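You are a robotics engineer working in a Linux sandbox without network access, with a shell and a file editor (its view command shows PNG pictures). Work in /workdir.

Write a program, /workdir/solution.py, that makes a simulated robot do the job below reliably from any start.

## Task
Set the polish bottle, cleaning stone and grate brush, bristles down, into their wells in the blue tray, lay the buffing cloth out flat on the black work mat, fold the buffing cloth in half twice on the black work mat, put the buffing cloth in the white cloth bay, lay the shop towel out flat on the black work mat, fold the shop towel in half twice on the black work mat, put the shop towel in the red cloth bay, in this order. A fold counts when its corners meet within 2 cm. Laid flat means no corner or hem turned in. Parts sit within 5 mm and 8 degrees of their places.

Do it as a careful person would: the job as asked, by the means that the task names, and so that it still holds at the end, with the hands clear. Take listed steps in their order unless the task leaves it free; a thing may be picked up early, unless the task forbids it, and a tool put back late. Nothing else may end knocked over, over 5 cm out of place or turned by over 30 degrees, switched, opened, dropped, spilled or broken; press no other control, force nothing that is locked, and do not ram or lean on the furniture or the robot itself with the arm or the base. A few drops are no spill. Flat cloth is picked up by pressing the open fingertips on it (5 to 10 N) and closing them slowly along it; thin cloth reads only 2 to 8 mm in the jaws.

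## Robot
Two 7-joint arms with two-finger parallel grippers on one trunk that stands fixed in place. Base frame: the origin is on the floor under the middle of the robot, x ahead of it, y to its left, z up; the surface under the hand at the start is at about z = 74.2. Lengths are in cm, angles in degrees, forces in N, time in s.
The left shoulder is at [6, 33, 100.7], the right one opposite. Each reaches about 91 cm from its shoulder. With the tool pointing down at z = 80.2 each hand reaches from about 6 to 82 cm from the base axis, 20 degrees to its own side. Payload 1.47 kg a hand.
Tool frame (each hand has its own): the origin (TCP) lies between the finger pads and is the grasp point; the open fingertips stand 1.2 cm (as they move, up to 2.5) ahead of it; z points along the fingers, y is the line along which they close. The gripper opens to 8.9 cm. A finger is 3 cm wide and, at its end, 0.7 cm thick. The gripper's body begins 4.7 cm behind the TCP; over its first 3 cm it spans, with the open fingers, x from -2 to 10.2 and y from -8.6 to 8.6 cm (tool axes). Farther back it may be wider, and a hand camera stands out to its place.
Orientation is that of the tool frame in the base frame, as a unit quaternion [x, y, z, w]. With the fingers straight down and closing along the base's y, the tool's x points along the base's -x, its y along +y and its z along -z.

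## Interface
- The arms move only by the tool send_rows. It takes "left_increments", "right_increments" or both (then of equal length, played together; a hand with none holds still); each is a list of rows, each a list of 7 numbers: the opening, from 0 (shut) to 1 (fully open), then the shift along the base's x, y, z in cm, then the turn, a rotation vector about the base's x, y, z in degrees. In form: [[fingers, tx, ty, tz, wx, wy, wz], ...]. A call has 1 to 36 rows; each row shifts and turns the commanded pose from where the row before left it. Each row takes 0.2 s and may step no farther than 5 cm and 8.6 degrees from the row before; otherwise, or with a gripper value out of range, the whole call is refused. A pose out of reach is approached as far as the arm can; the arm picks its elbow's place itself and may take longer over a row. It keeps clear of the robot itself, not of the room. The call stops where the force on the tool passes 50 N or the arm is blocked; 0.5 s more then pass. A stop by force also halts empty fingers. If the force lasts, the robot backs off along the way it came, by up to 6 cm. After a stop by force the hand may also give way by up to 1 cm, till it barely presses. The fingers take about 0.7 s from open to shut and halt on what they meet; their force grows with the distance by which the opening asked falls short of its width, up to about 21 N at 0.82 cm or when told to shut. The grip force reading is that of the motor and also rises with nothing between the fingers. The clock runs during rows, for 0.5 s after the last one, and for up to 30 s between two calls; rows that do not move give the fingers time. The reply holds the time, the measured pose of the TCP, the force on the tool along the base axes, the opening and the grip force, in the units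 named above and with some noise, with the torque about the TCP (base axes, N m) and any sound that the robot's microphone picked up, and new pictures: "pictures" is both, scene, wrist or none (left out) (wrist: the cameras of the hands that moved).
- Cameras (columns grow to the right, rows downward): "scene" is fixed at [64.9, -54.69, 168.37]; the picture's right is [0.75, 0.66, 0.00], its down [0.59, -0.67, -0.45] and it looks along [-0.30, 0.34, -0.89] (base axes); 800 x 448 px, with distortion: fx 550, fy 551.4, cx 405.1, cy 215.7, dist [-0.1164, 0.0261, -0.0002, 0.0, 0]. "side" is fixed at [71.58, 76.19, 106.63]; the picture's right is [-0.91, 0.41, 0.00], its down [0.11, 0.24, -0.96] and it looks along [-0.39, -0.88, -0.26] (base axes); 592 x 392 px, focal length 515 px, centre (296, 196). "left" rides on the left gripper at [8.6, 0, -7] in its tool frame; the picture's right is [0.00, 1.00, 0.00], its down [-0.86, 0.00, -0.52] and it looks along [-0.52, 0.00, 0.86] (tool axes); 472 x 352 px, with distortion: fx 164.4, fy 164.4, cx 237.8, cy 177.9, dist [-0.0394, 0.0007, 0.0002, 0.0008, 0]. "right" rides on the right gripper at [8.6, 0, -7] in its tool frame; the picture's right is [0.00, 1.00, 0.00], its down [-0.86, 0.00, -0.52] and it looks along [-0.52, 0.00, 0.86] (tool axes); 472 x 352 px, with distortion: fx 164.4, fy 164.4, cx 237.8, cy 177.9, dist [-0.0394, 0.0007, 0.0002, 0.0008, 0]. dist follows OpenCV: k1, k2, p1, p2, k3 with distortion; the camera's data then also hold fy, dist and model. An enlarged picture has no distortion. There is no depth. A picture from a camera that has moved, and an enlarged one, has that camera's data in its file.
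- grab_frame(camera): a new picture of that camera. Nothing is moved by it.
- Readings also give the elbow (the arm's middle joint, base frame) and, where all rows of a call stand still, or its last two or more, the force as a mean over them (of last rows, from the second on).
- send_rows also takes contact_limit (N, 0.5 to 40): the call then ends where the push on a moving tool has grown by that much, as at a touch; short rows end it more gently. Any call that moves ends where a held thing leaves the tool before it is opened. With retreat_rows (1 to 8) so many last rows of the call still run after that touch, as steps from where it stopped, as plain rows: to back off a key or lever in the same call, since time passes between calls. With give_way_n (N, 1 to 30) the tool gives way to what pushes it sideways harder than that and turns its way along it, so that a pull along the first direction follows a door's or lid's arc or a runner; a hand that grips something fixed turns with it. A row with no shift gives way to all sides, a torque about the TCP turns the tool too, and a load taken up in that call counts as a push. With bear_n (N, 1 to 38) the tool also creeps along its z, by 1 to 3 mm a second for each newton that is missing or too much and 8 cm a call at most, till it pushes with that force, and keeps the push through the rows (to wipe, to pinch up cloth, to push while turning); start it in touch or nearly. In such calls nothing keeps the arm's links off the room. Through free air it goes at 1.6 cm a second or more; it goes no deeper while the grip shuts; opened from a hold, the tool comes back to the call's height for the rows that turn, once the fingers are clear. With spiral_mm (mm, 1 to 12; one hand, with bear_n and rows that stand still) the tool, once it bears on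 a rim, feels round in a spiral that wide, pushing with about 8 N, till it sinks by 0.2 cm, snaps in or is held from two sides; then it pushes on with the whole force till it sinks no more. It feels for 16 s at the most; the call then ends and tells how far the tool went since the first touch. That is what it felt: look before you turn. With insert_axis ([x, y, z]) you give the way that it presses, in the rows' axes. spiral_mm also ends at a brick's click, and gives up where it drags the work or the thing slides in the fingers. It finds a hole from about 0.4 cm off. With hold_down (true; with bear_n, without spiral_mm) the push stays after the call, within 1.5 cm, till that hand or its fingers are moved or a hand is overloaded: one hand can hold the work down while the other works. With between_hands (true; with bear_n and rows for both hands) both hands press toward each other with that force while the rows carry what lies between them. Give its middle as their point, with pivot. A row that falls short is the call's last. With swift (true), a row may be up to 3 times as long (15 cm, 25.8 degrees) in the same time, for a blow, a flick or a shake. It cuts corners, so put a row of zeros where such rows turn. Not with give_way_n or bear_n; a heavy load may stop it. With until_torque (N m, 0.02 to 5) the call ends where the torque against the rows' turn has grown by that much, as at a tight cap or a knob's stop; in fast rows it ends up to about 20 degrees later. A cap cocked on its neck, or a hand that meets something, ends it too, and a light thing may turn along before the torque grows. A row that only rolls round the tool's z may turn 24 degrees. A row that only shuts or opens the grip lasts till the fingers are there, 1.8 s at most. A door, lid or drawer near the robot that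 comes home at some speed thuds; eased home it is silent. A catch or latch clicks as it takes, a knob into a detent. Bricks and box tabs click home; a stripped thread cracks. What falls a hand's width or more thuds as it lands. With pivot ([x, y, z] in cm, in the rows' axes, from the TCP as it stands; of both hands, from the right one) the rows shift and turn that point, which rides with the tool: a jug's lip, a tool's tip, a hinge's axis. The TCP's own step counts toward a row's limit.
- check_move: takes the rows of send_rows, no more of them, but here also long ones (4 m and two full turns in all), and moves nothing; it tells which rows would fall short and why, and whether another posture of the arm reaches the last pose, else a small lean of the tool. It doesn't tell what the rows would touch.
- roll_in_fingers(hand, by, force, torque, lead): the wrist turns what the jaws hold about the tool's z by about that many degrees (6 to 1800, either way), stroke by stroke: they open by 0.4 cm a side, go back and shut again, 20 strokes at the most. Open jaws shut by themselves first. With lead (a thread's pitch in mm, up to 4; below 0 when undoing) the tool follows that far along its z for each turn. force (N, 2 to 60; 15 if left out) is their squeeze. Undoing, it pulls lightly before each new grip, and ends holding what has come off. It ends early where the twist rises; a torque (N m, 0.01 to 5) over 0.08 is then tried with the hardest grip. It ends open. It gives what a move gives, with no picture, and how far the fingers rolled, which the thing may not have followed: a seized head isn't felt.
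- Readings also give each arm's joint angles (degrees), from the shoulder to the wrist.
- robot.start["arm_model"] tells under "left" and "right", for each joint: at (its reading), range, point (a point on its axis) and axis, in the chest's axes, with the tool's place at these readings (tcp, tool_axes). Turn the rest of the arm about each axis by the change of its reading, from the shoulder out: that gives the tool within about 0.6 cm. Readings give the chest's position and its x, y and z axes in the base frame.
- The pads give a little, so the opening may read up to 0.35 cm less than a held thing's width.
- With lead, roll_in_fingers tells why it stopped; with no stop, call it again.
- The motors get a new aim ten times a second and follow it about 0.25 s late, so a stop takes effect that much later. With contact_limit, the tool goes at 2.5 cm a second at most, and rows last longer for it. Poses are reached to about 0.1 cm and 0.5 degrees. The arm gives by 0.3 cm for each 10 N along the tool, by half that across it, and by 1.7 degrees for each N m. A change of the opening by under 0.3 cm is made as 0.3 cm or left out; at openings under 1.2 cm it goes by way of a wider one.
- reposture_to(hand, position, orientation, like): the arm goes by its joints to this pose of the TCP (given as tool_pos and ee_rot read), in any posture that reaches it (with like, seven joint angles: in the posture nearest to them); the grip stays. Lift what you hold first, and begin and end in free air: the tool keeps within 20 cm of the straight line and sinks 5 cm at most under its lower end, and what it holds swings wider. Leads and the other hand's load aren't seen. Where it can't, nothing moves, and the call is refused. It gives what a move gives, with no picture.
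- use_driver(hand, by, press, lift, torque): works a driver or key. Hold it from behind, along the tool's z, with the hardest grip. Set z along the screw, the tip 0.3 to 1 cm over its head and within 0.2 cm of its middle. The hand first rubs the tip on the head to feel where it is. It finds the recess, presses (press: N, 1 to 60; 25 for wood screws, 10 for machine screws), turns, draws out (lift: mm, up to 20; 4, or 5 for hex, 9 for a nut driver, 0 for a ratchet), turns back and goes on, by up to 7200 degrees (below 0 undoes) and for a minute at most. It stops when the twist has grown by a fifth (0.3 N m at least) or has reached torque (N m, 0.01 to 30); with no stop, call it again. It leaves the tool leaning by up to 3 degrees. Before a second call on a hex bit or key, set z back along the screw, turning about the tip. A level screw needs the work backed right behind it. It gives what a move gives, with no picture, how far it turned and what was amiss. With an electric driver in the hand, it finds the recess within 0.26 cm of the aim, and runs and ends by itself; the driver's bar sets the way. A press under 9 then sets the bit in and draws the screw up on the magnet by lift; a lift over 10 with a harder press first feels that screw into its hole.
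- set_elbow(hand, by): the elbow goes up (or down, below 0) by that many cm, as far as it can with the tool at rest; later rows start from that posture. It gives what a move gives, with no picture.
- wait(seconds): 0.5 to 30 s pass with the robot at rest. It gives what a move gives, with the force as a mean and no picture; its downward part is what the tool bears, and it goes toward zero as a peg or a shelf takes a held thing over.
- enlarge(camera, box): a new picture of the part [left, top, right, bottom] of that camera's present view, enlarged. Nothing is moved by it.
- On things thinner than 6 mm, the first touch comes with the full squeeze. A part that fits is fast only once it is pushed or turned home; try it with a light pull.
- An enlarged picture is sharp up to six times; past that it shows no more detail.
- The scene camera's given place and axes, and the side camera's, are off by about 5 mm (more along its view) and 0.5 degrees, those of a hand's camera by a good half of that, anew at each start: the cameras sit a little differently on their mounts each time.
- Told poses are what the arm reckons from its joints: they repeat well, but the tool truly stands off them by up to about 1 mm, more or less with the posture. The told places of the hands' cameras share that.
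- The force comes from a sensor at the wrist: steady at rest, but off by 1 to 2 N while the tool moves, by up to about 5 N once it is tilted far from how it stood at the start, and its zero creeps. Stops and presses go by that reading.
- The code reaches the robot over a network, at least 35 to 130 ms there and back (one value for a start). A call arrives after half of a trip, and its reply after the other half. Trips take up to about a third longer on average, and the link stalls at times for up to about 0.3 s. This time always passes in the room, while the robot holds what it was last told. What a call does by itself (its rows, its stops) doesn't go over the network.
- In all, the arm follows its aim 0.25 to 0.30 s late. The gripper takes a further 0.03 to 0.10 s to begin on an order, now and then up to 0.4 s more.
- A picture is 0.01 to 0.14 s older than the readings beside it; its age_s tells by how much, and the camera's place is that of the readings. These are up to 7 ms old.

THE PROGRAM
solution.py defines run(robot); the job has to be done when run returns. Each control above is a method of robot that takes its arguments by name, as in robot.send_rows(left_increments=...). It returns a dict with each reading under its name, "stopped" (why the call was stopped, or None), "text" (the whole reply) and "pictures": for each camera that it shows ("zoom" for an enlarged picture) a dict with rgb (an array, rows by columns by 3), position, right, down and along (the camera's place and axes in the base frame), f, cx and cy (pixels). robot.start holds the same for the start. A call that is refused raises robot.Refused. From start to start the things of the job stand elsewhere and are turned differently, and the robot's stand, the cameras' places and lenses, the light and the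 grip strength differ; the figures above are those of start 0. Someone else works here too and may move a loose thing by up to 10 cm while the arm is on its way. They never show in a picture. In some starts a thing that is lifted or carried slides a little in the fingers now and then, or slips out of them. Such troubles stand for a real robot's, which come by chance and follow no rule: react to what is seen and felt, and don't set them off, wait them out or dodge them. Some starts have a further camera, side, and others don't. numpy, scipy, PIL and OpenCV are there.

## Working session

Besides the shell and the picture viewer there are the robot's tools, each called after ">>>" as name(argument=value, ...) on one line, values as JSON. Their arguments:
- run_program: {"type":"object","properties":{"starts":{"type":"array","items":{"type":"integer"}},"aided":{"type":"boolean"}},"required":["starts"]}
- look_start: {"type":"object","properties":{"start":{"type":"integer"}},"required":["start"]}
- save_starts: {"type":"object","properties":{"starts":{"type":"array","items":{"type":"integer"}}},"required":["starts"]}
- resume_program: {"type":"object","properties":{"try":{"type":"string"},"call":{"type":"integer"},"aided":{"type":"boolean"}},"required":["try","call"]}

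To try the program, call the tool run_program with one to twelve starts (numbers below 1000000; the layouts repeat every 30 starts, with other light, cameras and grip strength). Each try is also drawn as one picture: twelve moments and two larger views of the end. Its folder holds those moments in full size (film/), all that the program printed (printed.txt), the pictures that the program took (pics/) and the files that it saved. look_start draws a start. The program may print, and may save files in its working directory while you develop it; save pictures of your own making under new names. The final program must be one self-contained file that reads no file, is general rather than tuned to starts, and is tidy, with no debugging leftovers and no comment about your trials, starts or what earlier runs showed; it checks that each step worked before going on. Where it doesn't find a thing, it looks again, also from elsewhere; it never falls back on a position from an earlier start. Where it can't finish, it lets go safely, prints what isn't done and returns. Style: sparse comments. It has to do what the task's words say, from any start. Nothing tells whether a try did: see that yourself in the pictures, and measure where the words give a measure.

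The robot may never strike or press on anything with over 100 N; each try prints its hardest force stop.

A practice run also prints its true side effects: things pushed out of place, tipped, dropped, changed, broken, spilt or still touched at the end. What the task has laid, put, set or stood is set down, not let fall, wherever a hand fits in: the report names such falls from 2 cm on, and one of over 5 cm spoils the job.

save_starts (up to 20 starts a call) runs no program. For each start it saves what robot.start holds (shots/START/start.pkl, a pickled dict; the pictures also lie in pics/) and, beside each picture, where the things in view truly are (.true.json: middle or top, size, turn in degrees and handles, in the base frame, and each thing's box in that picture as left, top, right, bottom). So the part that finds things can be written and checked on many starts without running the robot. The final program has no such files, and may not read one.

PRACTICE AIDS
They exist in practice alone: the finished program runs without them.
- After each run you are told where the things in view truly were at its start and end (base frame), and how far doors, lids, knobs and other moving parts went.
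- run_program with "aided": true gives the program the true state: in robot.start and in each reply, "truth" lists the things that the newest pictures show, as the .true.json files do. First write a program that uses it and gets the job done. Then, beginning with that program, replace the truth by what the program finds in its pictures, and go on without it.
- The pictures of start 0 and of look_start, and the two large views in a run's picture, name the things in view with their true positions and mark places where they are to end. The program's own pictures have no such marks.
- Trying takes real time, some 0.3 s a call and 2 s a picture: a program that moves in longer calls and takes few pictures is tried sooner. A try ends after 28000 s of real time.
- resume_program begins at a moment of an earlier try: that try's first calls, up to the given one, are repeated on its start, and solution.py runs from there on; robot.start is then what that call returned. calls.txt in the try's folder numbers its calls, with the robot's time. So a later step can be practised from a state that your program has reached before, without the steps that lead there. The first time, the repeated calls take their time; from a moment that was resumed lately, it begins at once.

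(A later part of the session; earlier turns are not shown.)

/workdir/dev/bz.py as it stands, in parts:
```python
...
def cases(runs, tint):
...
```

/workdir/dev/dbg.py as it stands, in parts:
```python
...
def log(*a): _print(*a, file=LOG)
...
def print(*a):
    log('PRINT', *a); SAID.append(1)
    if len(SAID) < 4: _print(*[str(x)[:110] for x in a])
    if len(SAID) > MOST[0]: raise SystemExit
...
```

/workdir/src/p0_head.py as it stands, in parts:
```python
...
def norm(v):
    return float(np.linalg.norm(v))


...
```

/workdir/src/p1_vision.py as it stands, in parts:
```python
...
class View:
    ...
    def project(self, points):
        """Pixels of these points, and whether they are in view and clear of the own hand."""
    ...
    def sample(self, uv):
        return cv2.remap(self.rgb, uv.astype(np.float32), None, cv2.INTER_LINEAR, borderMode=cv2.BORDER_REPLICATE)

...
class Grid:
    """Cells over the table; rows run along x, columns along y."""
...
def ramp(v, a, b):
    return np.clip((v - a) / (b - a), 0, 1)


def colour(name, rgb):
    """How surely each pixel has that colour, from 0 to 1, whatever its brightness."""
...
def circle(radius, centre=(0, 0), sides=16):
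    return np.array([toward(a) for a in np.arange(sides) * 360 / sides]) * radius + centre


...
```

View /workdir/view/m.png

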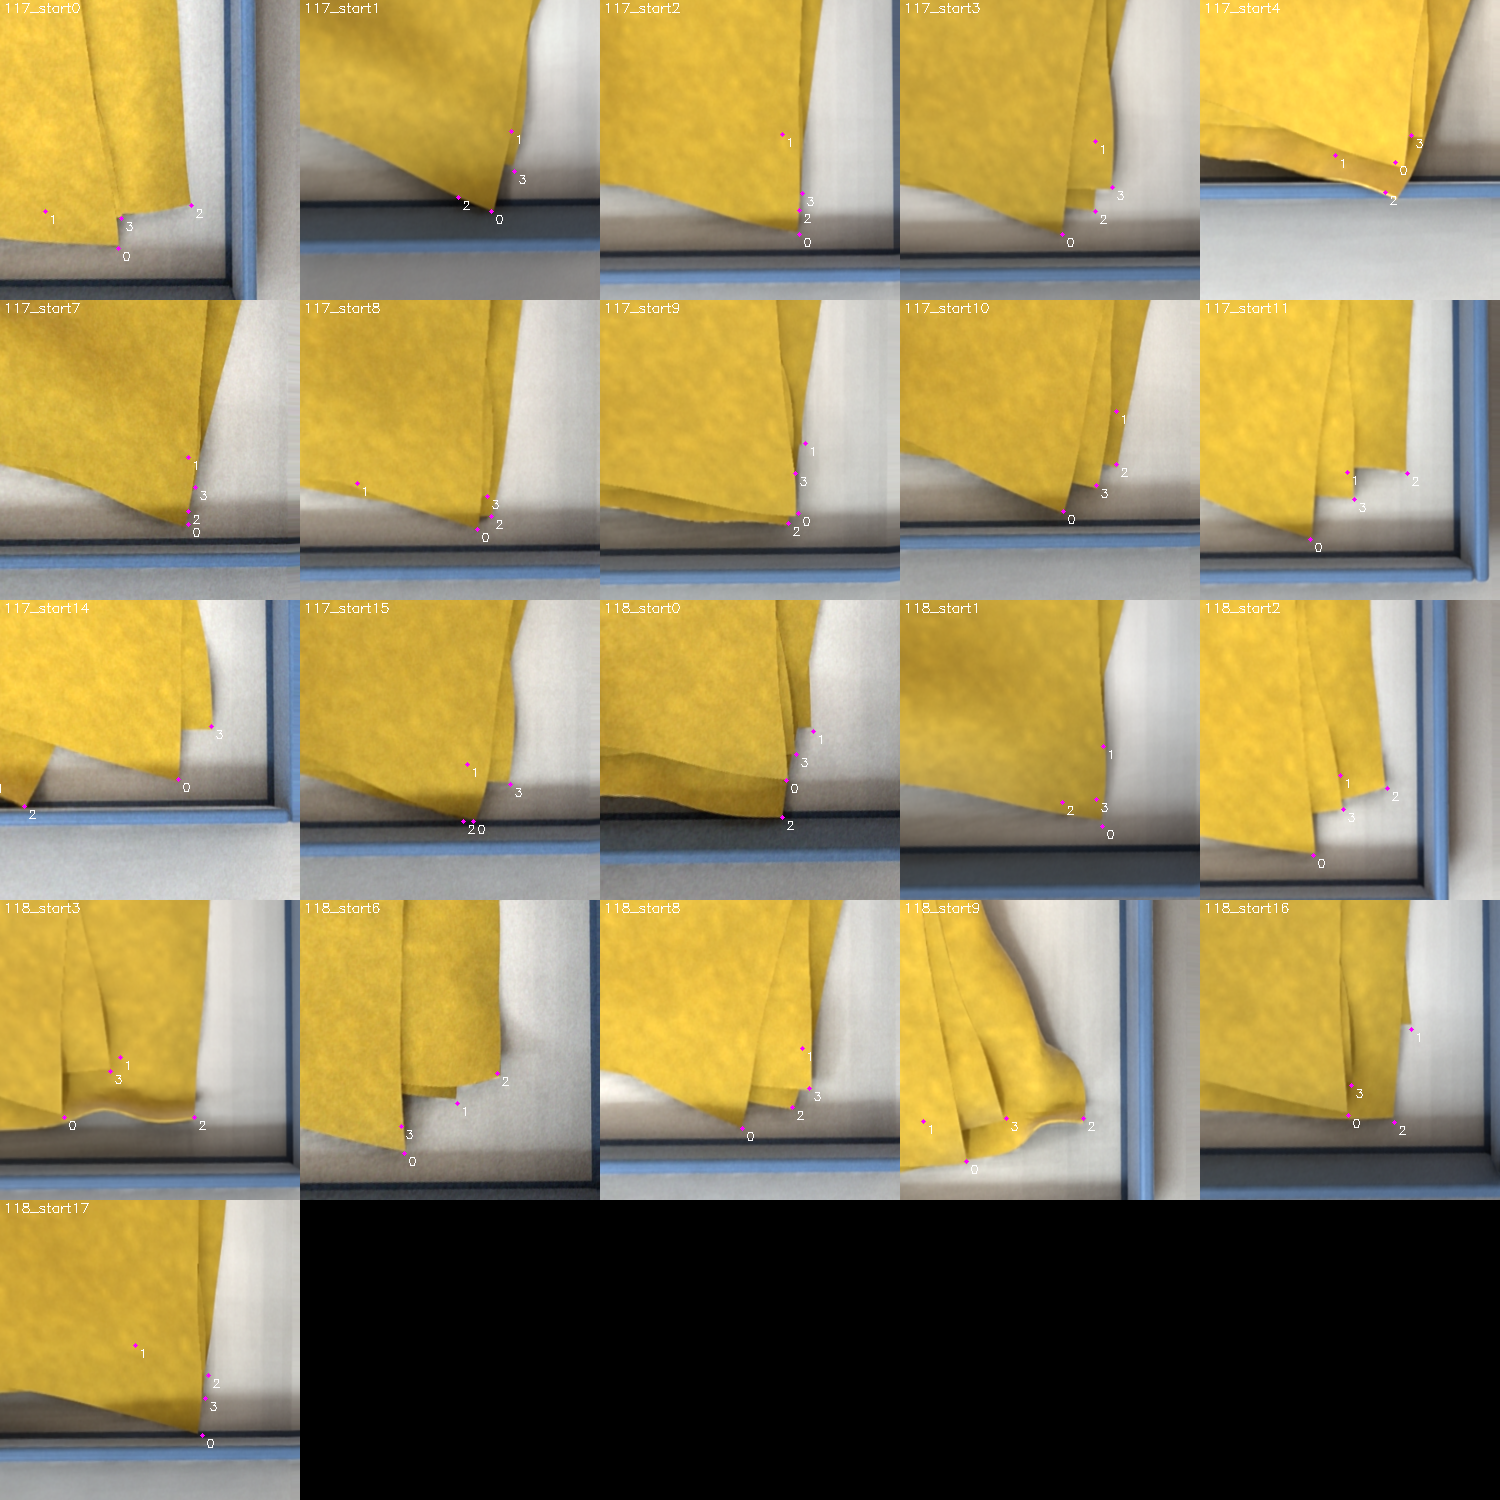

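```bash
cd /workdir && cat > dev/tc.py <<'E'
import sys; sys.argv, ARGS = sys.argv[:1], sys.argv[1:]; __name__ = 'x'
exec(open('/workdir/dev/bz.py').read())
P = dict(lo=.012, hi=.04, keep=.98, thr=.5, along=3, across=.7, pen=.25)
for a in ARGS[3:]: k, v = a.split('='); P[k] = float(v)

def edge_runs(glow, cloth):
    """For each cell, how surely an edge of cloth runs down the rows to it."""
    glow = cv2.GaussianBlur(glow, (0, 0), sigmaX=P['across'], sigmaY=P['along'])
    drop = np.roll(glow, 2, 1) - np.minimum(np.roll(glow, -1, 1), np.roll(glow, -2, 1))
    drop -= np.maximum(np.roll(glow, 6, 1) - np.roll(glow, 2, 1), 0)
    sure = np.maximum(ramp(drop, P['lo'], P['hi']), 1 - np.roll(cloth, -2, 1)) * np.roll(cloth, 3, 1)
    sure[:, :7] = sure[:, -3:] = 0
    runs = np.zeros_like(sure)
    for row in range(1, len(runs)):
        last = runs[row - 1]
        aside = np.maximum(np.roll(last, 1), np.roll(last, -1)) - P['pen'] * (1 - P['keep'])
        runs[row] = P['keep'] * np.maximum(last, aside) + (1 - P['keep']) * (2 * sure[row] - 1)
    return runs, sure

def stepped_corners(tint, view, corner, ways):
    steps = Grid((-8, -8), (2.5, 2.5), .04)
    rgb = view.sample(view.project(np.dstack([corner + steps.xy @ ways, np.full(steps.shape, 75.)]))[0])
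    glow, cloth = np.log(rgb[..., :2].sum(-1)), colour(tint, cv2.GaussianBlur(rgb, (0, 0), 1))
    (a, sa), (b, sb) = edge_runs(glow, cloth), edge_runs(glow.T.copy(), cloth.T.copy())
    both = np.minimum(a, b.T)
    peaks = (both == cv2.dilate(both, np.ones((15, 15)))) & (both > P['thr'] * both.max())
    top = min(steps.xy[peaks], key=sum) if both.max() > 0 else None
    body = steps.xy[cv2.morphologyEx(np.uint8(cloth > .5), cv2.MORPH_OPEN, np.ones((3, 3))) > 0]
    tips = [body[(body @ way).argmax()] for way in ((1, .45), (1, 1), (.6, 1))]
    return top, tips, steps, rgb, sa, sb.T, both

tiles, errs = [], []
for tint in ARGS[1].split(','):
  for name, k, view, corner, ways, c in cases(ARGS[0], tint):
    top, tips, g, rgb, sa, sb, both = stepped_corners(tint, view, corner, ways)
    T = (c[:, :2] - corner) @ np.linalg.inv(ways); j = int(tint == 'green' or name >= '119')
    e = norm(top - T[j]) if top is not None else 9; errs.append(e)
    if e > .6: print(tint, name, k, 'err', None if top is None else (top - T[j]).round(1), 'max', both.max().round(2))
    if ARGS[2] == 'bad' and e < .6 or ARGS[2] in '01' and k != int(ARGS[2]): continue
    img = np.uint8(np.clip(rgb / np.percentile(rgb[..., 1], 97) * 220, 0, 255)).copy()
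    px = lambda q: tuple(int(v) for v in ((q - g.low) / g.cell)[::-1])
    dbg = np.uint8(np.dstack([sa, sb, np.clip(both, 0, 1)]) * 255).copy()
    for im in (img, dbg):
        for j, q in enumerate(T): cv2.circle(im, px(q), 2, (255, 0, 255), -1); cv2.putText(im, str(j), (px(q)[0] + 4, px(q)[1] + 12), 0, .4, (255, 255, 255))
        if top is not None: cv2.circle(im, px(top), 6, (255, 0, 0), 1)
        for q in tips: cv2.circle(im, px(q), 4, (0, 0, 255), 1)
    cv2.putText(img, f'{name} {k}', (3, 12), 0, .45, (255, 255, 255)); tiles += [img, dbg] if ARGS[2] == 'bad' else [img]
errs = np.array(errs); print(len(errs), 'good', (errs < .6).sum(), 'median', np.median(errs).round(2))
tiles = tiles[:30]
while len(tiles) % 6: tiles.append(tiles[0] * 0)
if tiles: cv2.imwrite('/workdir/view/m.png', np.vstack([np.hstack(tiles[i:i + 6]) for i in range(0, len(tiles), 6)])[..., ::-1])
E
python3 dev/tc.py 117,118 green,yellow bad
```

```text
green 117_start0 1 err [-1.2  1.1] max 0.96
green 117_start7 0 err [ 0.4 -1. ] max 0.95
green 117_start8 0 err [-0.2 -0.8] max 0.95
green 117_start10 1 err [ 0.2 -0.9] max 0.98
green 117_start14 1 err [-0.2 -1.5] max 0.84
green 117_start15 1 err [ 1.3 -0.5] max 0.97
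green 118_start2 0 err [-0.4 -0.4] max 0.95
green 118_start2 1 err [ 0.5 -1.3] max 0.97
green 118_start8 0 err [ 0.1 -0.8] max 0.97
green 118_start9 0 err [-0.5 -0.8] max 0.97
green 118_start9 1 err [ 0.5 -1.1] max 0.97
yellow 117_start0 0 err [-0.9  0.2] max 0.84
yellow 117_start1 1 err [-0.8  0.3] max 0.9
yellow 117_start4 0 err [0.  0.7] max 0.94
yellow 117_start7 0 err [-0.6 -0. ] max 0.95
yellow 117_start7 1 err [-0.9  0.2] max 0.93
yellow 117_start11 0 err [-0.7  0. ] max 0.91
yellow 117_start14 0 err [-1.5  1. ] max 0.91
yellow 117_start14 1 err [ 1.6 -4.4] max 0.84
yellow 117_start15 0 err [-0.8  0.4] max 0.95
yellow 118_start0 0 err [-0.7  0.2] max 0.97
yellow 118_start2 0 err [-1.4  0.8] max 0.92
yellow 118_start2 1 err [-0.5  0.4] max 0.91
yellow 118_start3 0 err [-1.4  1.4] max 0.86
yellow 118_start6 0 err [-0.6 -0.3] max 0.89
yellow 118_start9 0 err [-1.1  0.7] max 0.87
yellow 118_start16 1 err [-0.8  0.6] max 0.97
yellow 118_start17 0 err [-1.1 -0.1] max 0.97
82 good 54 median 0.2
```

View /workdir/view/m.png

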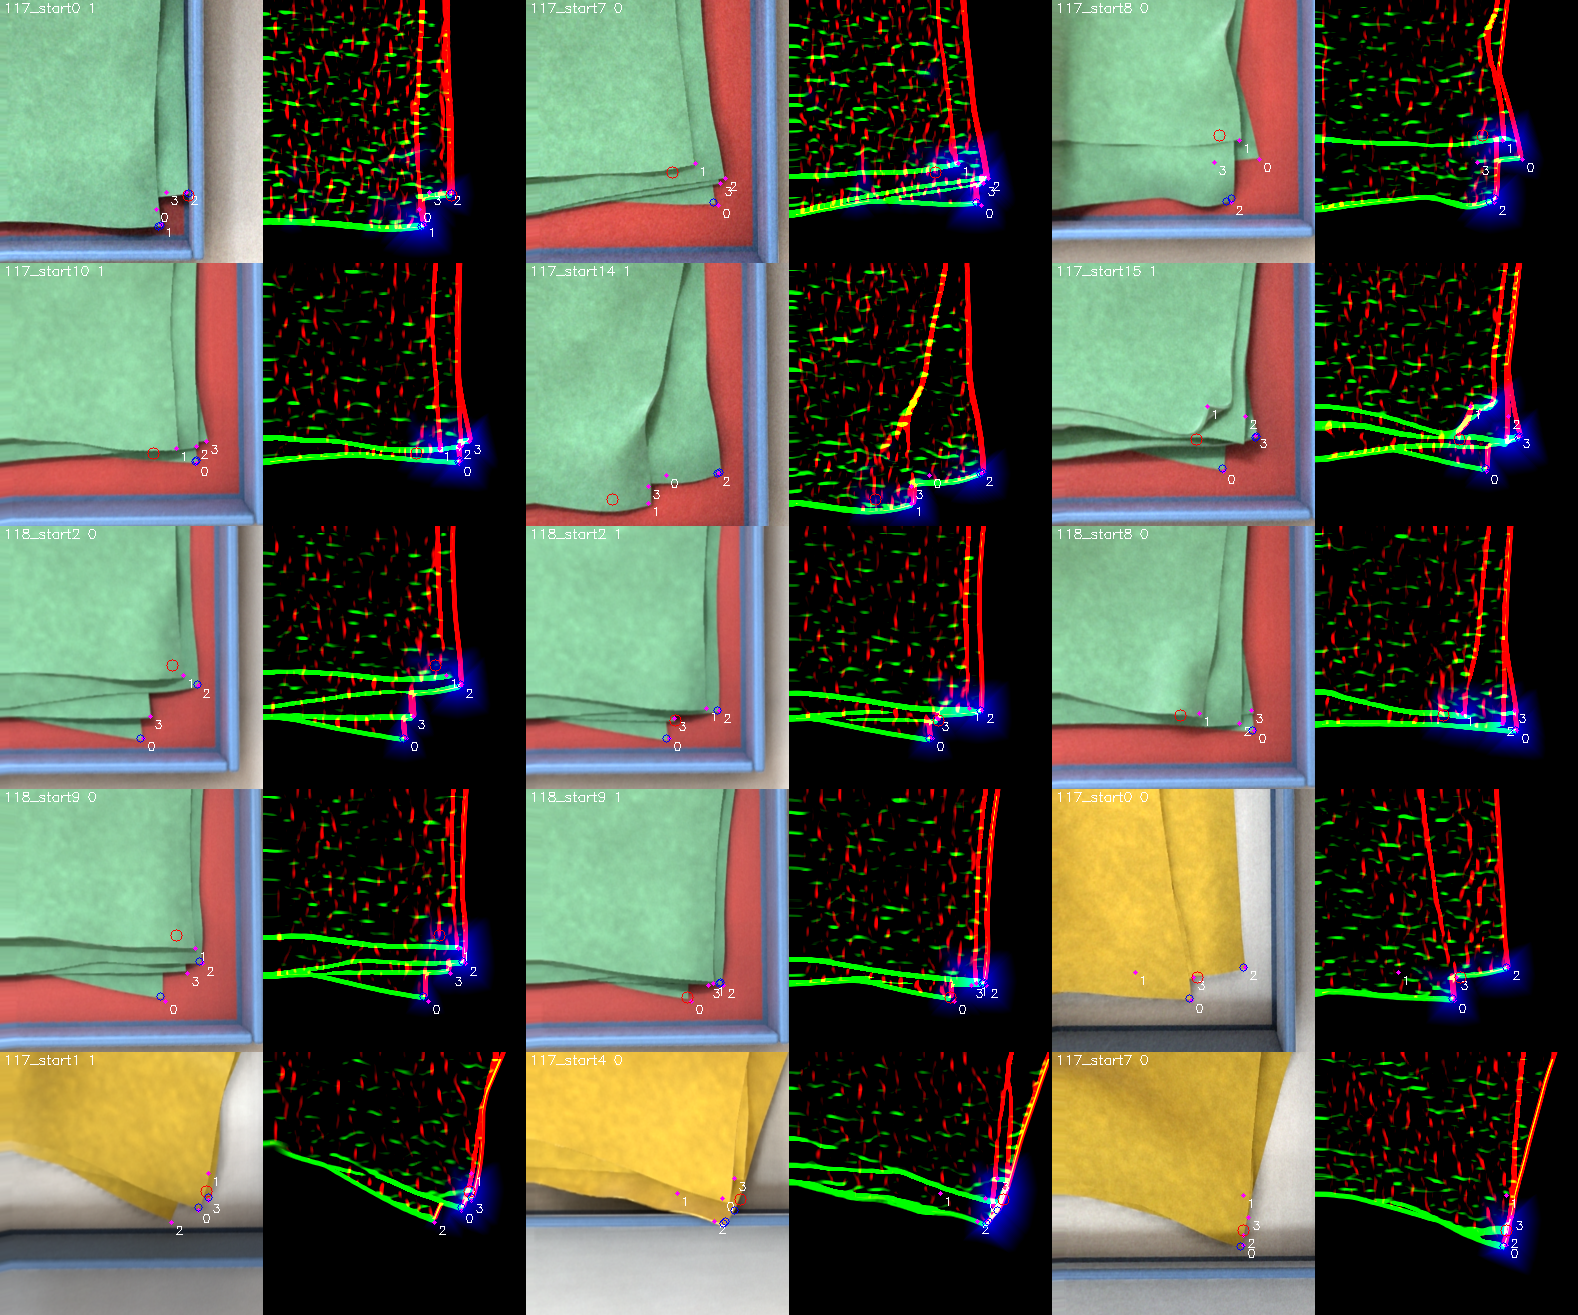

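```bash
cd /workdir && python3 - <<'E'
s = open('dev/tc.py').read()
a, b = s.index("def edge_runs"), s.index("tiles, errs")
s = s[:a] + '''def shadow_lines(glow):
    """Where edges of cloth that run down the rows cast their thin shadows."""
    glow = cv2.GaussianBlur(glow, (0, 0), sigmaX=P['across'], sigmaY=P['along'])
    drop = np.roll(glow, 2, 1) - np.minimum(np.roll(glow, -1, 1), np.roll(glow, -2, 1))
    drop -= np.maximum(np.roll(glow, 6, 1) - np.roll(glow, 2, 1), 0)
    drop[:, :7] = 0
    _, labels, stats, _ = cv2.connectedComponentsWithStats(np.uint8(drop > P['lo']))
    return (labels > 0) & (stats[labels, 3] > P['len'])

def stepped_corners(tint, view, corner, ways):
    steps = Grid((-8, -8), (2.5, 2.5), .04)
    rgb = view.sample(view.project(np.dstack([corner + steps.xy @ ways, np.full(steps.shape, 75.)]))[0])
    glow, cloth = np.log(rgb[..., :2].sum(-1)), colour(tint, cv2.GaussianBlur(rgb, (0, 0), 1)) > .5
    sa, sb = shadow_lines(glow), shadow_lines(glow.T.copy()).T
    n = int(P['open'])
    plain = cv2.erode(np.uint8(cloth & ~sa & ~sb), np.ones((n, n)))
    _, labels, stats, _ = cv2.connectedComponentsWithStats(plain, connectivity=4)
    face = steps.xy[labels == 1 + stats[1:, 4].argmax()]
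    top = face[face.sum(1).argmax()] + n * .02 + P['pad']
    body = steps.xy[cv2.morphologyEx(np.uint8(cloth), cv2.MORPH_OPEN, np.ones((3, 3))) > 0]
    tips = [body[(body @ way).argmax()] for way in ((1, .45), (1, 1), (.6, 1))]
    return top, tips, steps, rgb, sa, sb, .5 * (labels == 1 + stats[1:, 4].argmax())

''' + s[b:]
s = s.replace("P = dict(lo=.012, hi=.04, keep=.98, thr=.5, along=3, across=.7, pen=.25)", "P = dict(lo=.025, len=22, along=3, across=.7, open=13, pad=.15)").replace(", 'max', both.max().round(2))", ")")
open('dev/tc.py', 'w').write(s)
E
for p in "lo=.02" "lo=.03" "lo=.025 open=19" "lo=.02 len=30 open=19" "lo=.02 len=35 along=4" "lo=.025 len=25 along=2"; do echo $p $(python3 dev/tc.py 117,118 green,yellow none $p | tail -1); done; python3 dev/tc.py 117,118 green,yellow bad
```

```text
lo=.02 82 good 44 median 0.56
lo=.03 82 good 62 median 0.2
lo=.025 open=19 82 good 51 median 0.37
lo=.02 len=30 open=19 82 good 49 median 0.37
lo=.02 len=35 along=4 82 good 62 median 0.23
lo=.025 len=25 along=2 82 good 60 median 0.25
green 117_start4 0 err [1.3 3.5]
green 117_start7 0 err [ 0.1 -0.9]
green 117_start8 0 err [-0.1 -0.8]
green 117_start9 0 err [-0.1 -0.9]
green 117_start14 1 err [ 0.3 -1.1]
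green 117_start15 1 err [-0.4  1. ]
green 118_start2 0 err [0.1 0.6]
green 118_start8 0 err [-0.  -0.9]
green 118_start9 0 err [-0.  -0.7]
green 118_start9 1 err [-0.2 -0.6]
green 118_start16 1 err [ 0.3 -0.9]
yellow 117_start0 0 err [-1.2  2.2]
yellow 117_start1 1 err [-0.8  0.3]
yellow 117_start2 0 err [-0.7  0. ]
yellow 117_start3 0 err [-0.7  0. ]
yellow 117_start4 1 err [-0.6  0.3]
yellow 117_start7 0 err [-0.8  0.1]
yellow 117_start8 0 err [-0.7  0.1]
yellow 117_start10 0 err [-0.9  0.3]
yellow 117_start11 0 err [-0.8  0.1]
yellow 117_start14 0 err [-0.6  0.1]
yellow 117_start15 0 err [-1.   0.3]
yellow 118_start1 0 err [-0.7  0.1]
yellow 118_start3 1 err [0.3 1. ]
yellow 118_start8 0 err [-0.8  0.2]
yellow 118_start8 1 err [-0.8  0.1]
yellow 118_start17 0 err [-1.3  0. ]
82 good 55 median 0.25
```

View /workdir/view/m.png

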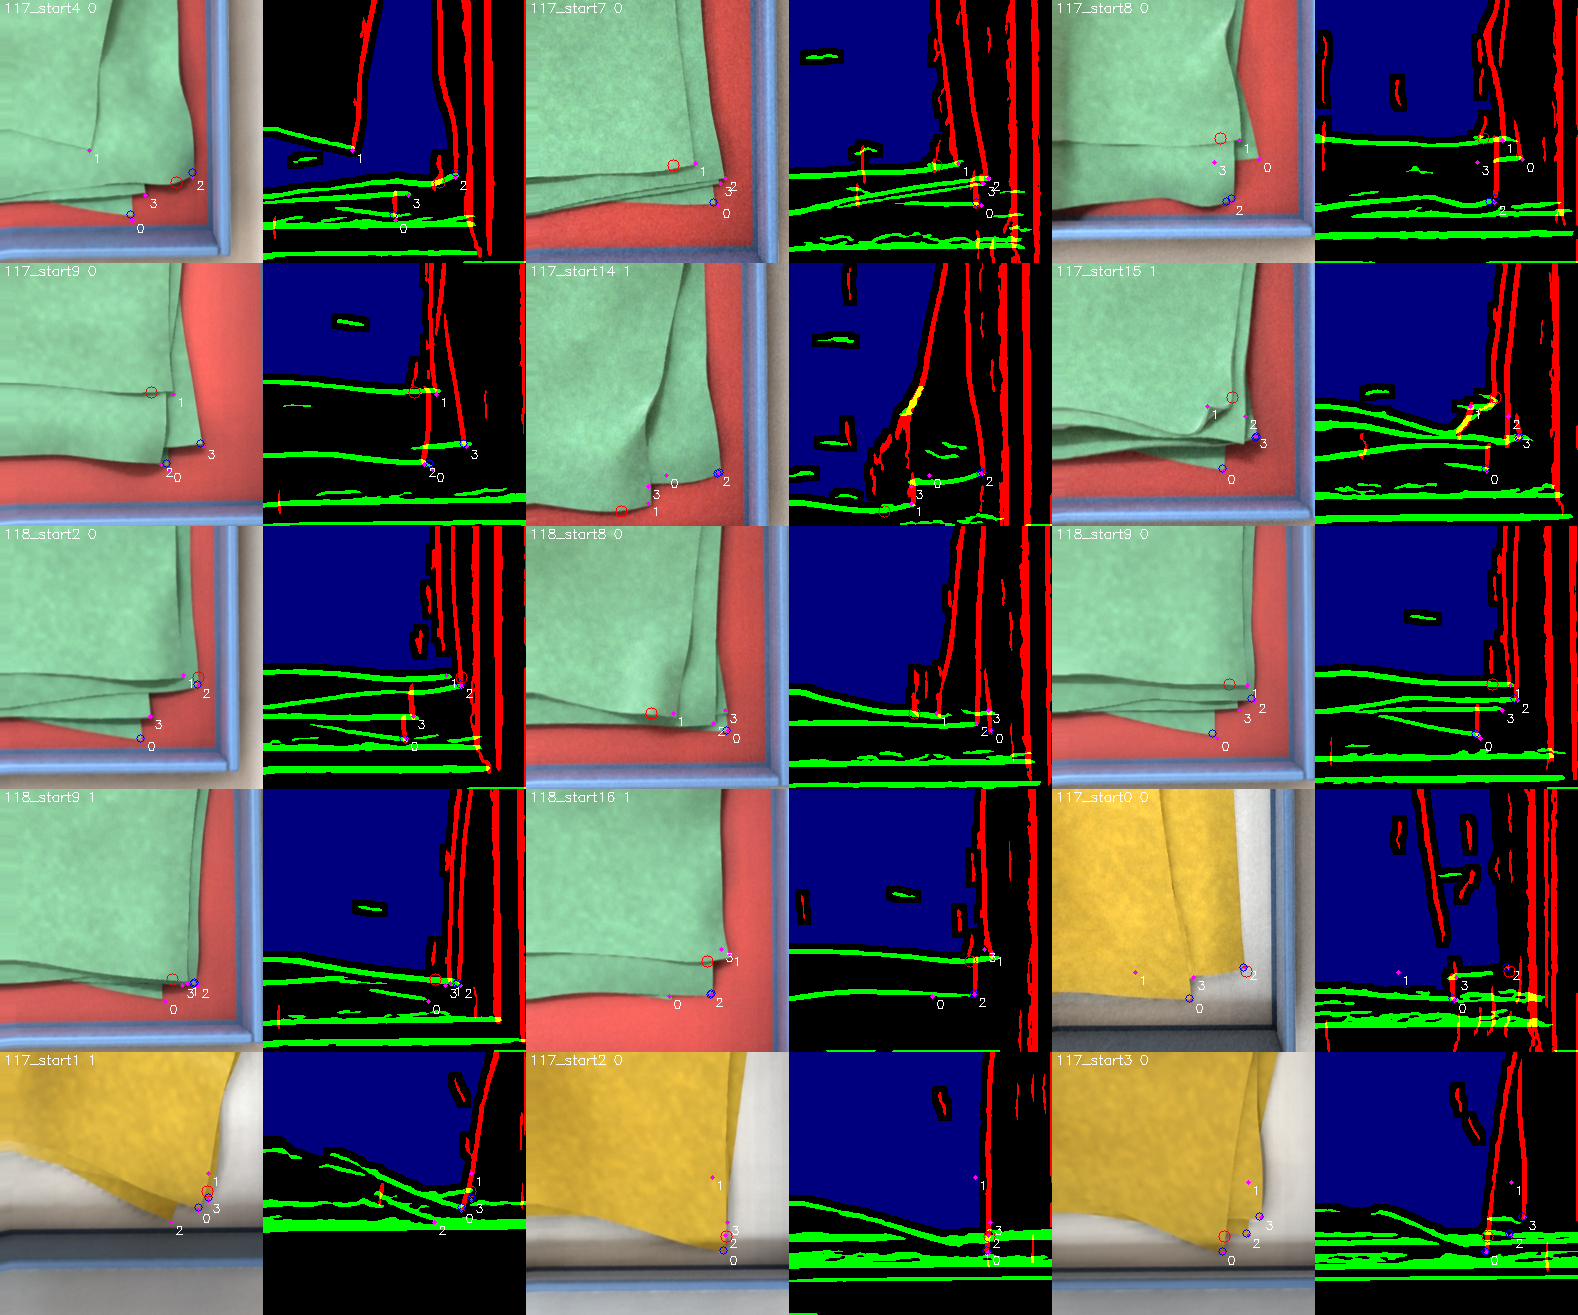

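```bash
cd /workdir && python3 - <<'E'
s = open('dev/tc.py').read()
s = s.replace("""    _, labels, stats, _ = cv2.connectedComponentsWithStats(np.uint8(drop > P['lo']))
    return (labels > 0) & (stats[labels, 3] > P['len'])""", """    labels = cv2.connectedComponents(np.uint8(drop > P['lo']))[1]
    return (labels > 0) & (np.bincount(labels.ravel(), drop.ravel() - P['lo'])[labels] > P['len'])""")
s = s.replace("""    _, labels, stats, _ = cv2.connectedComponentsWithStats(plain, connectivity=4)
    face = steps.xy[labels == 1 + stats[1:, 4].argmax()]""", """    labels = cv2.connectedComponents(plain, connectivity=4)[1]
    J = 1 + np.bincount(labels[:50, :50].ravel(), minlength=2)[1:].argmax()
    face = steps.xy[labels == J]""").replace("labels == 1 + stats[1:, 4].argmax()", "labels == J").replace("len=22", "len=2.5")
open('dev/tc.py', 'w').write(s)
E
for p in "lo=.025" "lo=.03 len=1.5" "lo=.035 len=1.5" "lo=.04 len=1" "lo=.03 len=2.5" "lo=.03 len=2 open=19" "lo=.03 len=1.5 along=4" "lo=.03 len=1.5 open=9"; do echo $p $(python3 dev/tc.py 117,118 green none $p | tail -1) $(python3 dev/tc.py 117,118 yellow none $p | tail -1); done; python3 dev/tc.py 117,118 green,yellow bad lo=.03 len=2
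```

```text
lo=.025 40 good 38 median 0.19 42 good 26 median 0.25
lo=.03 len=1.5 40 good 37 median 0.17 42 good 27 median 0.25
lo=.035 len=1.5 40 good 37 median 0.16 42 good 25 median 0.27
lo=.04 len=1 40 good 36 median 0.14 42 good 23 median 0.32
lo=.03 len=2.5 40 good 37 median 0.17 42 good 26 median 0.27
lo=.03 len=2 open=19 40 good 39 median 0.17 42 good 30 median 0.25
lo=.03 len=1.5 along=4 40 good 38 median 0.16 42 good 27 median 0.25
lo=.03 len=1.5 open=9 40 good 36 median 0.13 42 good 26 median 0.25
green 117_start14 1 err [-1.1  2.9]
green 117_start15 1 err [-0.3  1. ]
green 118_start2 0 err [0.1 0.6]
yellow 117_start0 0 err [-1.2  2.2]
yellow 117_start1 1 err [-0.8  0.3]
yellow 117_start2 0 err [-0.7  0. ]
yellow 117_start3 0 err [-0.6  0. ]
yellow 117_start4 1 err [0.9 0.2]
yellow 117_start7 0 err [-0.7  0.1]
yellow 117_start8 0 err [-0.7  0.1]
yellow 117_start10 0 err [-0.9  0.3]
yellow 117_start11 0 err [-0.7  0.1]
yellow 117_start14 0 err [-0.6  0.1]
yellow 117_start15 0 err [-1.   0.3]
yellow 118_start3 1 err [-0.1  1. ]
yellow 118_start8 0 err [-0.8  0.2]
yellow 118_start9 1 err [-1.1  3.4]
yellow 118_start17 0 err [-1.3  0. ]
82 good 64 median 0.19
```

```bash
cd /workdir && cat dev/dbg.py | cut -c1-220; ls dev | tr '\n' ' '; grep -l "STATE" dev/r*.py dev/*.sh
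```

```text
import pickle, time, traceback
np.set_printoptions(precision=2, suppress=True, linewidth=200)
_print = print
LOG = open('log.txt', 'w', buffering=1)
TRUTH = {}
CALLS = [0]
def log(*a): _print(*a, file=LOG)
SAID = []
def print(*a):
    log('PRINT', *a); SAID.append(1)
    if len(SAID) < 4: _print(*[str(x)[:110] for x in a])
    if len(SAID) > MOST[0]: raise SystemExit
MOST = [6]
def short(x):
    if isinstance(x, Pose): return f'<{x.place} {bearing(x.axes[:, 0]):.0f}>'
    if isinstance(x, (list, tuple)): return '(' + ' '.join(short(v) for v in x[:5]) + ')'
    if isinstance(x, dict): return '{' + ' '.join(f'{k}:{short(v)}' for k, v in x.items()) + '}'
    if isinstance(x, float): return f'{x:.2f}'
    if isinstance(x, np.ndarray): return str(x).replace('\n', '') if x.size < 13 else f'arr{x.shape}'
    if isinstance(x, Sheet): return f'[area {x.area:.0f} corners {x.corners.round(1).tolist()} sides {x.sides} gaps {x.gaps}]'
    if isinstance(x, Grip): return f'[{x.edge} yaw {x.yaw:.0f}]'
    if callable(x): return ''
    if hasattr(x, 'name'): return x.name
    if isinstance(x, (View, Model, Grid, Mount)) or hasattr(x, 'robot'): return ''
    return str(x)
class Spy:
    def __init__(s, robot): s._r = robot; s.start = robot.start; s.Refused = robot.Refused; s.last = robot.start; s.note(robot.start)
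    def note(s, r):
        if 'left_tool_pos' in r: s.last = r
        for t in r.get('truth') or []: TRUTH[t['name']] = t
    def __getattr__(s, name):
        def f(**k):
            CALLS[0] += 1; r = getattr(s._r, name)(**k); s.note(r)
            if name in ('send_rows', 'set_elbow', 'reposture_to'):
                hs = [h for h in HANDS if h + '_increments' in k or k.get('hand') == h]
                odd = [l[:200] for l in r['text'].split('\n') if any(w in l for w in ('out of reach', 'leant', 'sound', 'heard', 'spiral', 'felt'))]
                log(f'   #{CALLS[0]} t{r["time_s"]}', name[:4], {a: b for a, b in k.items() if 'incr' not in a} or '', *[f'{h[0]} {vec(r[h + "_tool_pos"])} F{r[h + "_ft_force"]} op {r[h + "_opening"]} gf {r[h + "_gripper
            elif name == 'check_move': log(f'   #{CALLS[0]} check', r['text'][:200].replace('\n', ' '))
            elif name in ('grab_frame', 'enlarge'):
                p = list(r['pictures'].values())[0]; cam = k['camera']
                pickle.dump(dict(p, truth=r.get('truth'), hand=cam, offset=BENCH[0].mounts[cam].offset if cam in HANDS else None, white=BENCH[0].mounts[cam].white if cam in HANDS else None, pose={a: b for a, b in s.last.
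                log(f'   #{CALLS[0]} {"look" if name == "grab_frame" else "zoom"} {cam}')
                for t in r.get('truth') or []:
                    if 'own_corners' in t and t['name'] == WATCH[0]:
                        c = np.array(t['own_corners']); D = lambda *p: vec([np.linalg.norm(c[i] - c[j]) for i, j in p]).round(1)
                        line = f"      true {str(c.round(1).tolist()).replace(' ', '')} d {D((0, 1), (1, 2), (2, 3), (3, 0), (0, 2), (1, 3))} open {t['lies_open']} top {t['top_z']}"
                        if line != getattr(s, 'line', 0): log(line)
                        s.line = line
                    elif t['name'] == WATCH[0]: log('      true', t['centre'], 'yaw', t['yaw'], 'tilt', t['tilt'])
            return r
        return f
BENCH = [None]; WATCH = [None]
def traced(owner, name):
    g = getattr(owner, name) if owner else globals()[name]
    def f(*a, **k):
        if owner:
            BENCH[0] = a[0]
            for x in a[1:2]:
                if hasattr(x, 'name'): WATCH[0] = x.name
            log(name, short(a[1:]))
        out = g(*a, **k)
        if out is not None: log(' ->', name, short(out))
        return out
    setattr(owner, name, f) if owner else globals().__setitem__(name, f)
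def trace(owner, *names):
    for n in names:
        if owner is None or hasattr(owner, n): traced(owner, n)
trace(Bench, 'survey', 'calibrate_right', 'candidates', 'approach', 'locate', 'insert', 'is_seated', 'back_off', 'stow', 'rearrange', 'shift', 'refit_tray', 'free_spot', 'calibrate_left')
trace(None, 'fit')
trace(Folder, 'inspect', 'aim', 'pinch', 'tighten', 'fetch', 'spread', 'first_fold', 'second_fold', 'put_away', 'smooth', 'lay_out', 'pack', 'unfold', 'adjust', 'drop_cloth')
def state(b): log('STATE', CALLS[0], repr(dict(tray=(b.tray.place.tolist(), bearing(b.tray.axes[:, 0])), mat=(b.mat.place.tolist(), bearing(b.mat.axes[:, 0])), mounts={h: (m.offset.tolist(), m.white.tolist()) for h, m in
def restore(robot, S):
    b = Folder(Spy(robot)); BENCH[0] = b; b.seated = list(PARTS)
    b.tray, b.mat = (Pose(S[k][0], turn(0, 0, S[k][1])) for k in ('tray', 'mat'))
    for h, (o, w) in S['mounts'].items(): b.mounts[h].offset, b.mounts[h].white = vec(o), np.float32(w)
    b.last_seen = b.work_spot(); state(b); return b
def zoom(b, h, box=(100, 60, 372, 260)): b.robot.enlarge(camera=h, box=list(box))
CAMS = {}
def peek(b, X, rad=9, cam='side'):
    if cam not in CAMS: CAMS[cam] = b.robot.grab_frame(camera=cam)['pictures'][cam]
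    p = CAMS[cam]; H, W = p['rgb'].shape[:2]
    d = vec(X) - p['position']; z = d @ p['along']; u = p['cx'] + p['f'] * (d @ p['right']) / z; v = p['cy'] + p['f'] * (d @ p['down']) / z; w = p['f'] * rad / z
    b.robot.enlarge(camera=cam, box=[int(max(0, u - w)), int(max(0, v - w * .6)), int(min(W, u + w)), int(min(H, v + w * .6))])
def true(cloth): return np.array(TRUTH[cloth.name]['own_corners'])
def tr(b, tag='', h='right'): log('TAG', tag); b.robot.grab_frame(camera=h)
def pats(b, ways, layers, hover=2.5):
    touch = MAT + finger_reach(0) + .1 * layers - .05
    b.move({h: [dict(z=max(b.place(h)[2], 82), width=0), dict(to=vec(w[0][0][0], 82), yaw=w[0][1], lean=(0, 0))] for h, w in ways.items()})
    b.move({h: [s for pts, yaw in w for s in [dict(to=vec(pts[0], touch + hover), yaw=yaw, rows=2)] + [dict(to=vec(p, touch + (.35 if k < len(pts) - 1 else 0)), rows=4) for k, p in enumerate(pts)] + [dict(rows=2), dict(z
def tag(b, cloth, what):
    c = true(cloth); t = TRUTH[cloth.name]; D = lambda *p: vec([np.linalg.norm(c[i] - c[j]) for i, j in p]).round(1)
    log('RESULT', cloth.tint, what, '#%d' % CALLS[0], 'open', t['lies_open'], 'top', t['top_z'], str(c.round(1).tolist()).replace(' ', ''), D((0, 1), (1, 2), (2, 3), (3, 0), (0, 2), (1, 3)))
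def rel(b, cloth, what, axis=None):
    tr(b); c = true(cloth); d = c[1:] - c[0]; P = np.linalg.norm(c[:, None] - c, axis=-1).max(); H = np.linalg.norm((c[:, None] - c)[..., :2], axis=-1).max()
    log('RESULT', cloth.tint, what, '#%d' % CALLS[0], 'hand', b.place('right').round(1), 'op', b.opening('right'), 'c0', c[0].round(1), 'rel', str(d.round(1).tolist()).replace(' ', ''), f'max {P:.1f} xy {H:.1f}')
def HOOK(b, what): pass
a1.py a2.py a3.py bp.py by.py bz.py c0.py ch.py cl.py cm.py cr.py crop.py cu.py cu2.py cu3.py dbg.py e1.py e10.py e11.py e12.py e13.py e14.py e15.py e16.py e17.py e18.py e19.py e2.py e20.py e21.py e22.py e23.py e24.py e25.py e26.py e27.py e28.py e29.py e3.py e4.py e5.py e6.py e7.py e8.py e9.py ey.py f2.py fc.py fs.py geo.py last.sh lb.py le.py le2.py lg.sh lib0.py lib1.py mk.sh mock.py mont.py ms.sh mt.py mv.sh ol.py ov.py p2_104.py p4_104.py p4_118.py p5_097.py p5_103.py p5_116.py p5_117.py p6_092.py p6_096.py p6_097.py p6_098.py p6_099.py p6_101.py p6_103.py p6_104.py p6_111.py p6_113.py p6_115.py p6_116.py p6_117.py p6_118.py p6_hang.py p6_old.py pin.sh pk.py pv.py q.sh r1.py r2.py r2.sh r3.py r4.py r5.py r6.py r7.py r8.py res.sh rf.py rp.py rr.sh rs.sh sc.py seq.sh show.sh sl.sh sp.py sq.py states.py summ.py summ2.py sv.py t1.py t2.py t3.py t4.py t5.py t6.py t7.py tb.py tc.py thing.py tw.py vt.py wv.py wv2.py x1.py x2.py x3.py x4.py x5.py x6.py x7.py x8.py x9.py y1.py y2.py y3.py y4.py y5.py y6.py y7.py y8.py y9.py z1.py z2.py z3.py z4.py zm.sh zs.sh zz.sh dev/r1.py
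dev/lg.sh
dev/ms.sh
dev/q.sh
dev/rs.sh
dev/sl.sh
```

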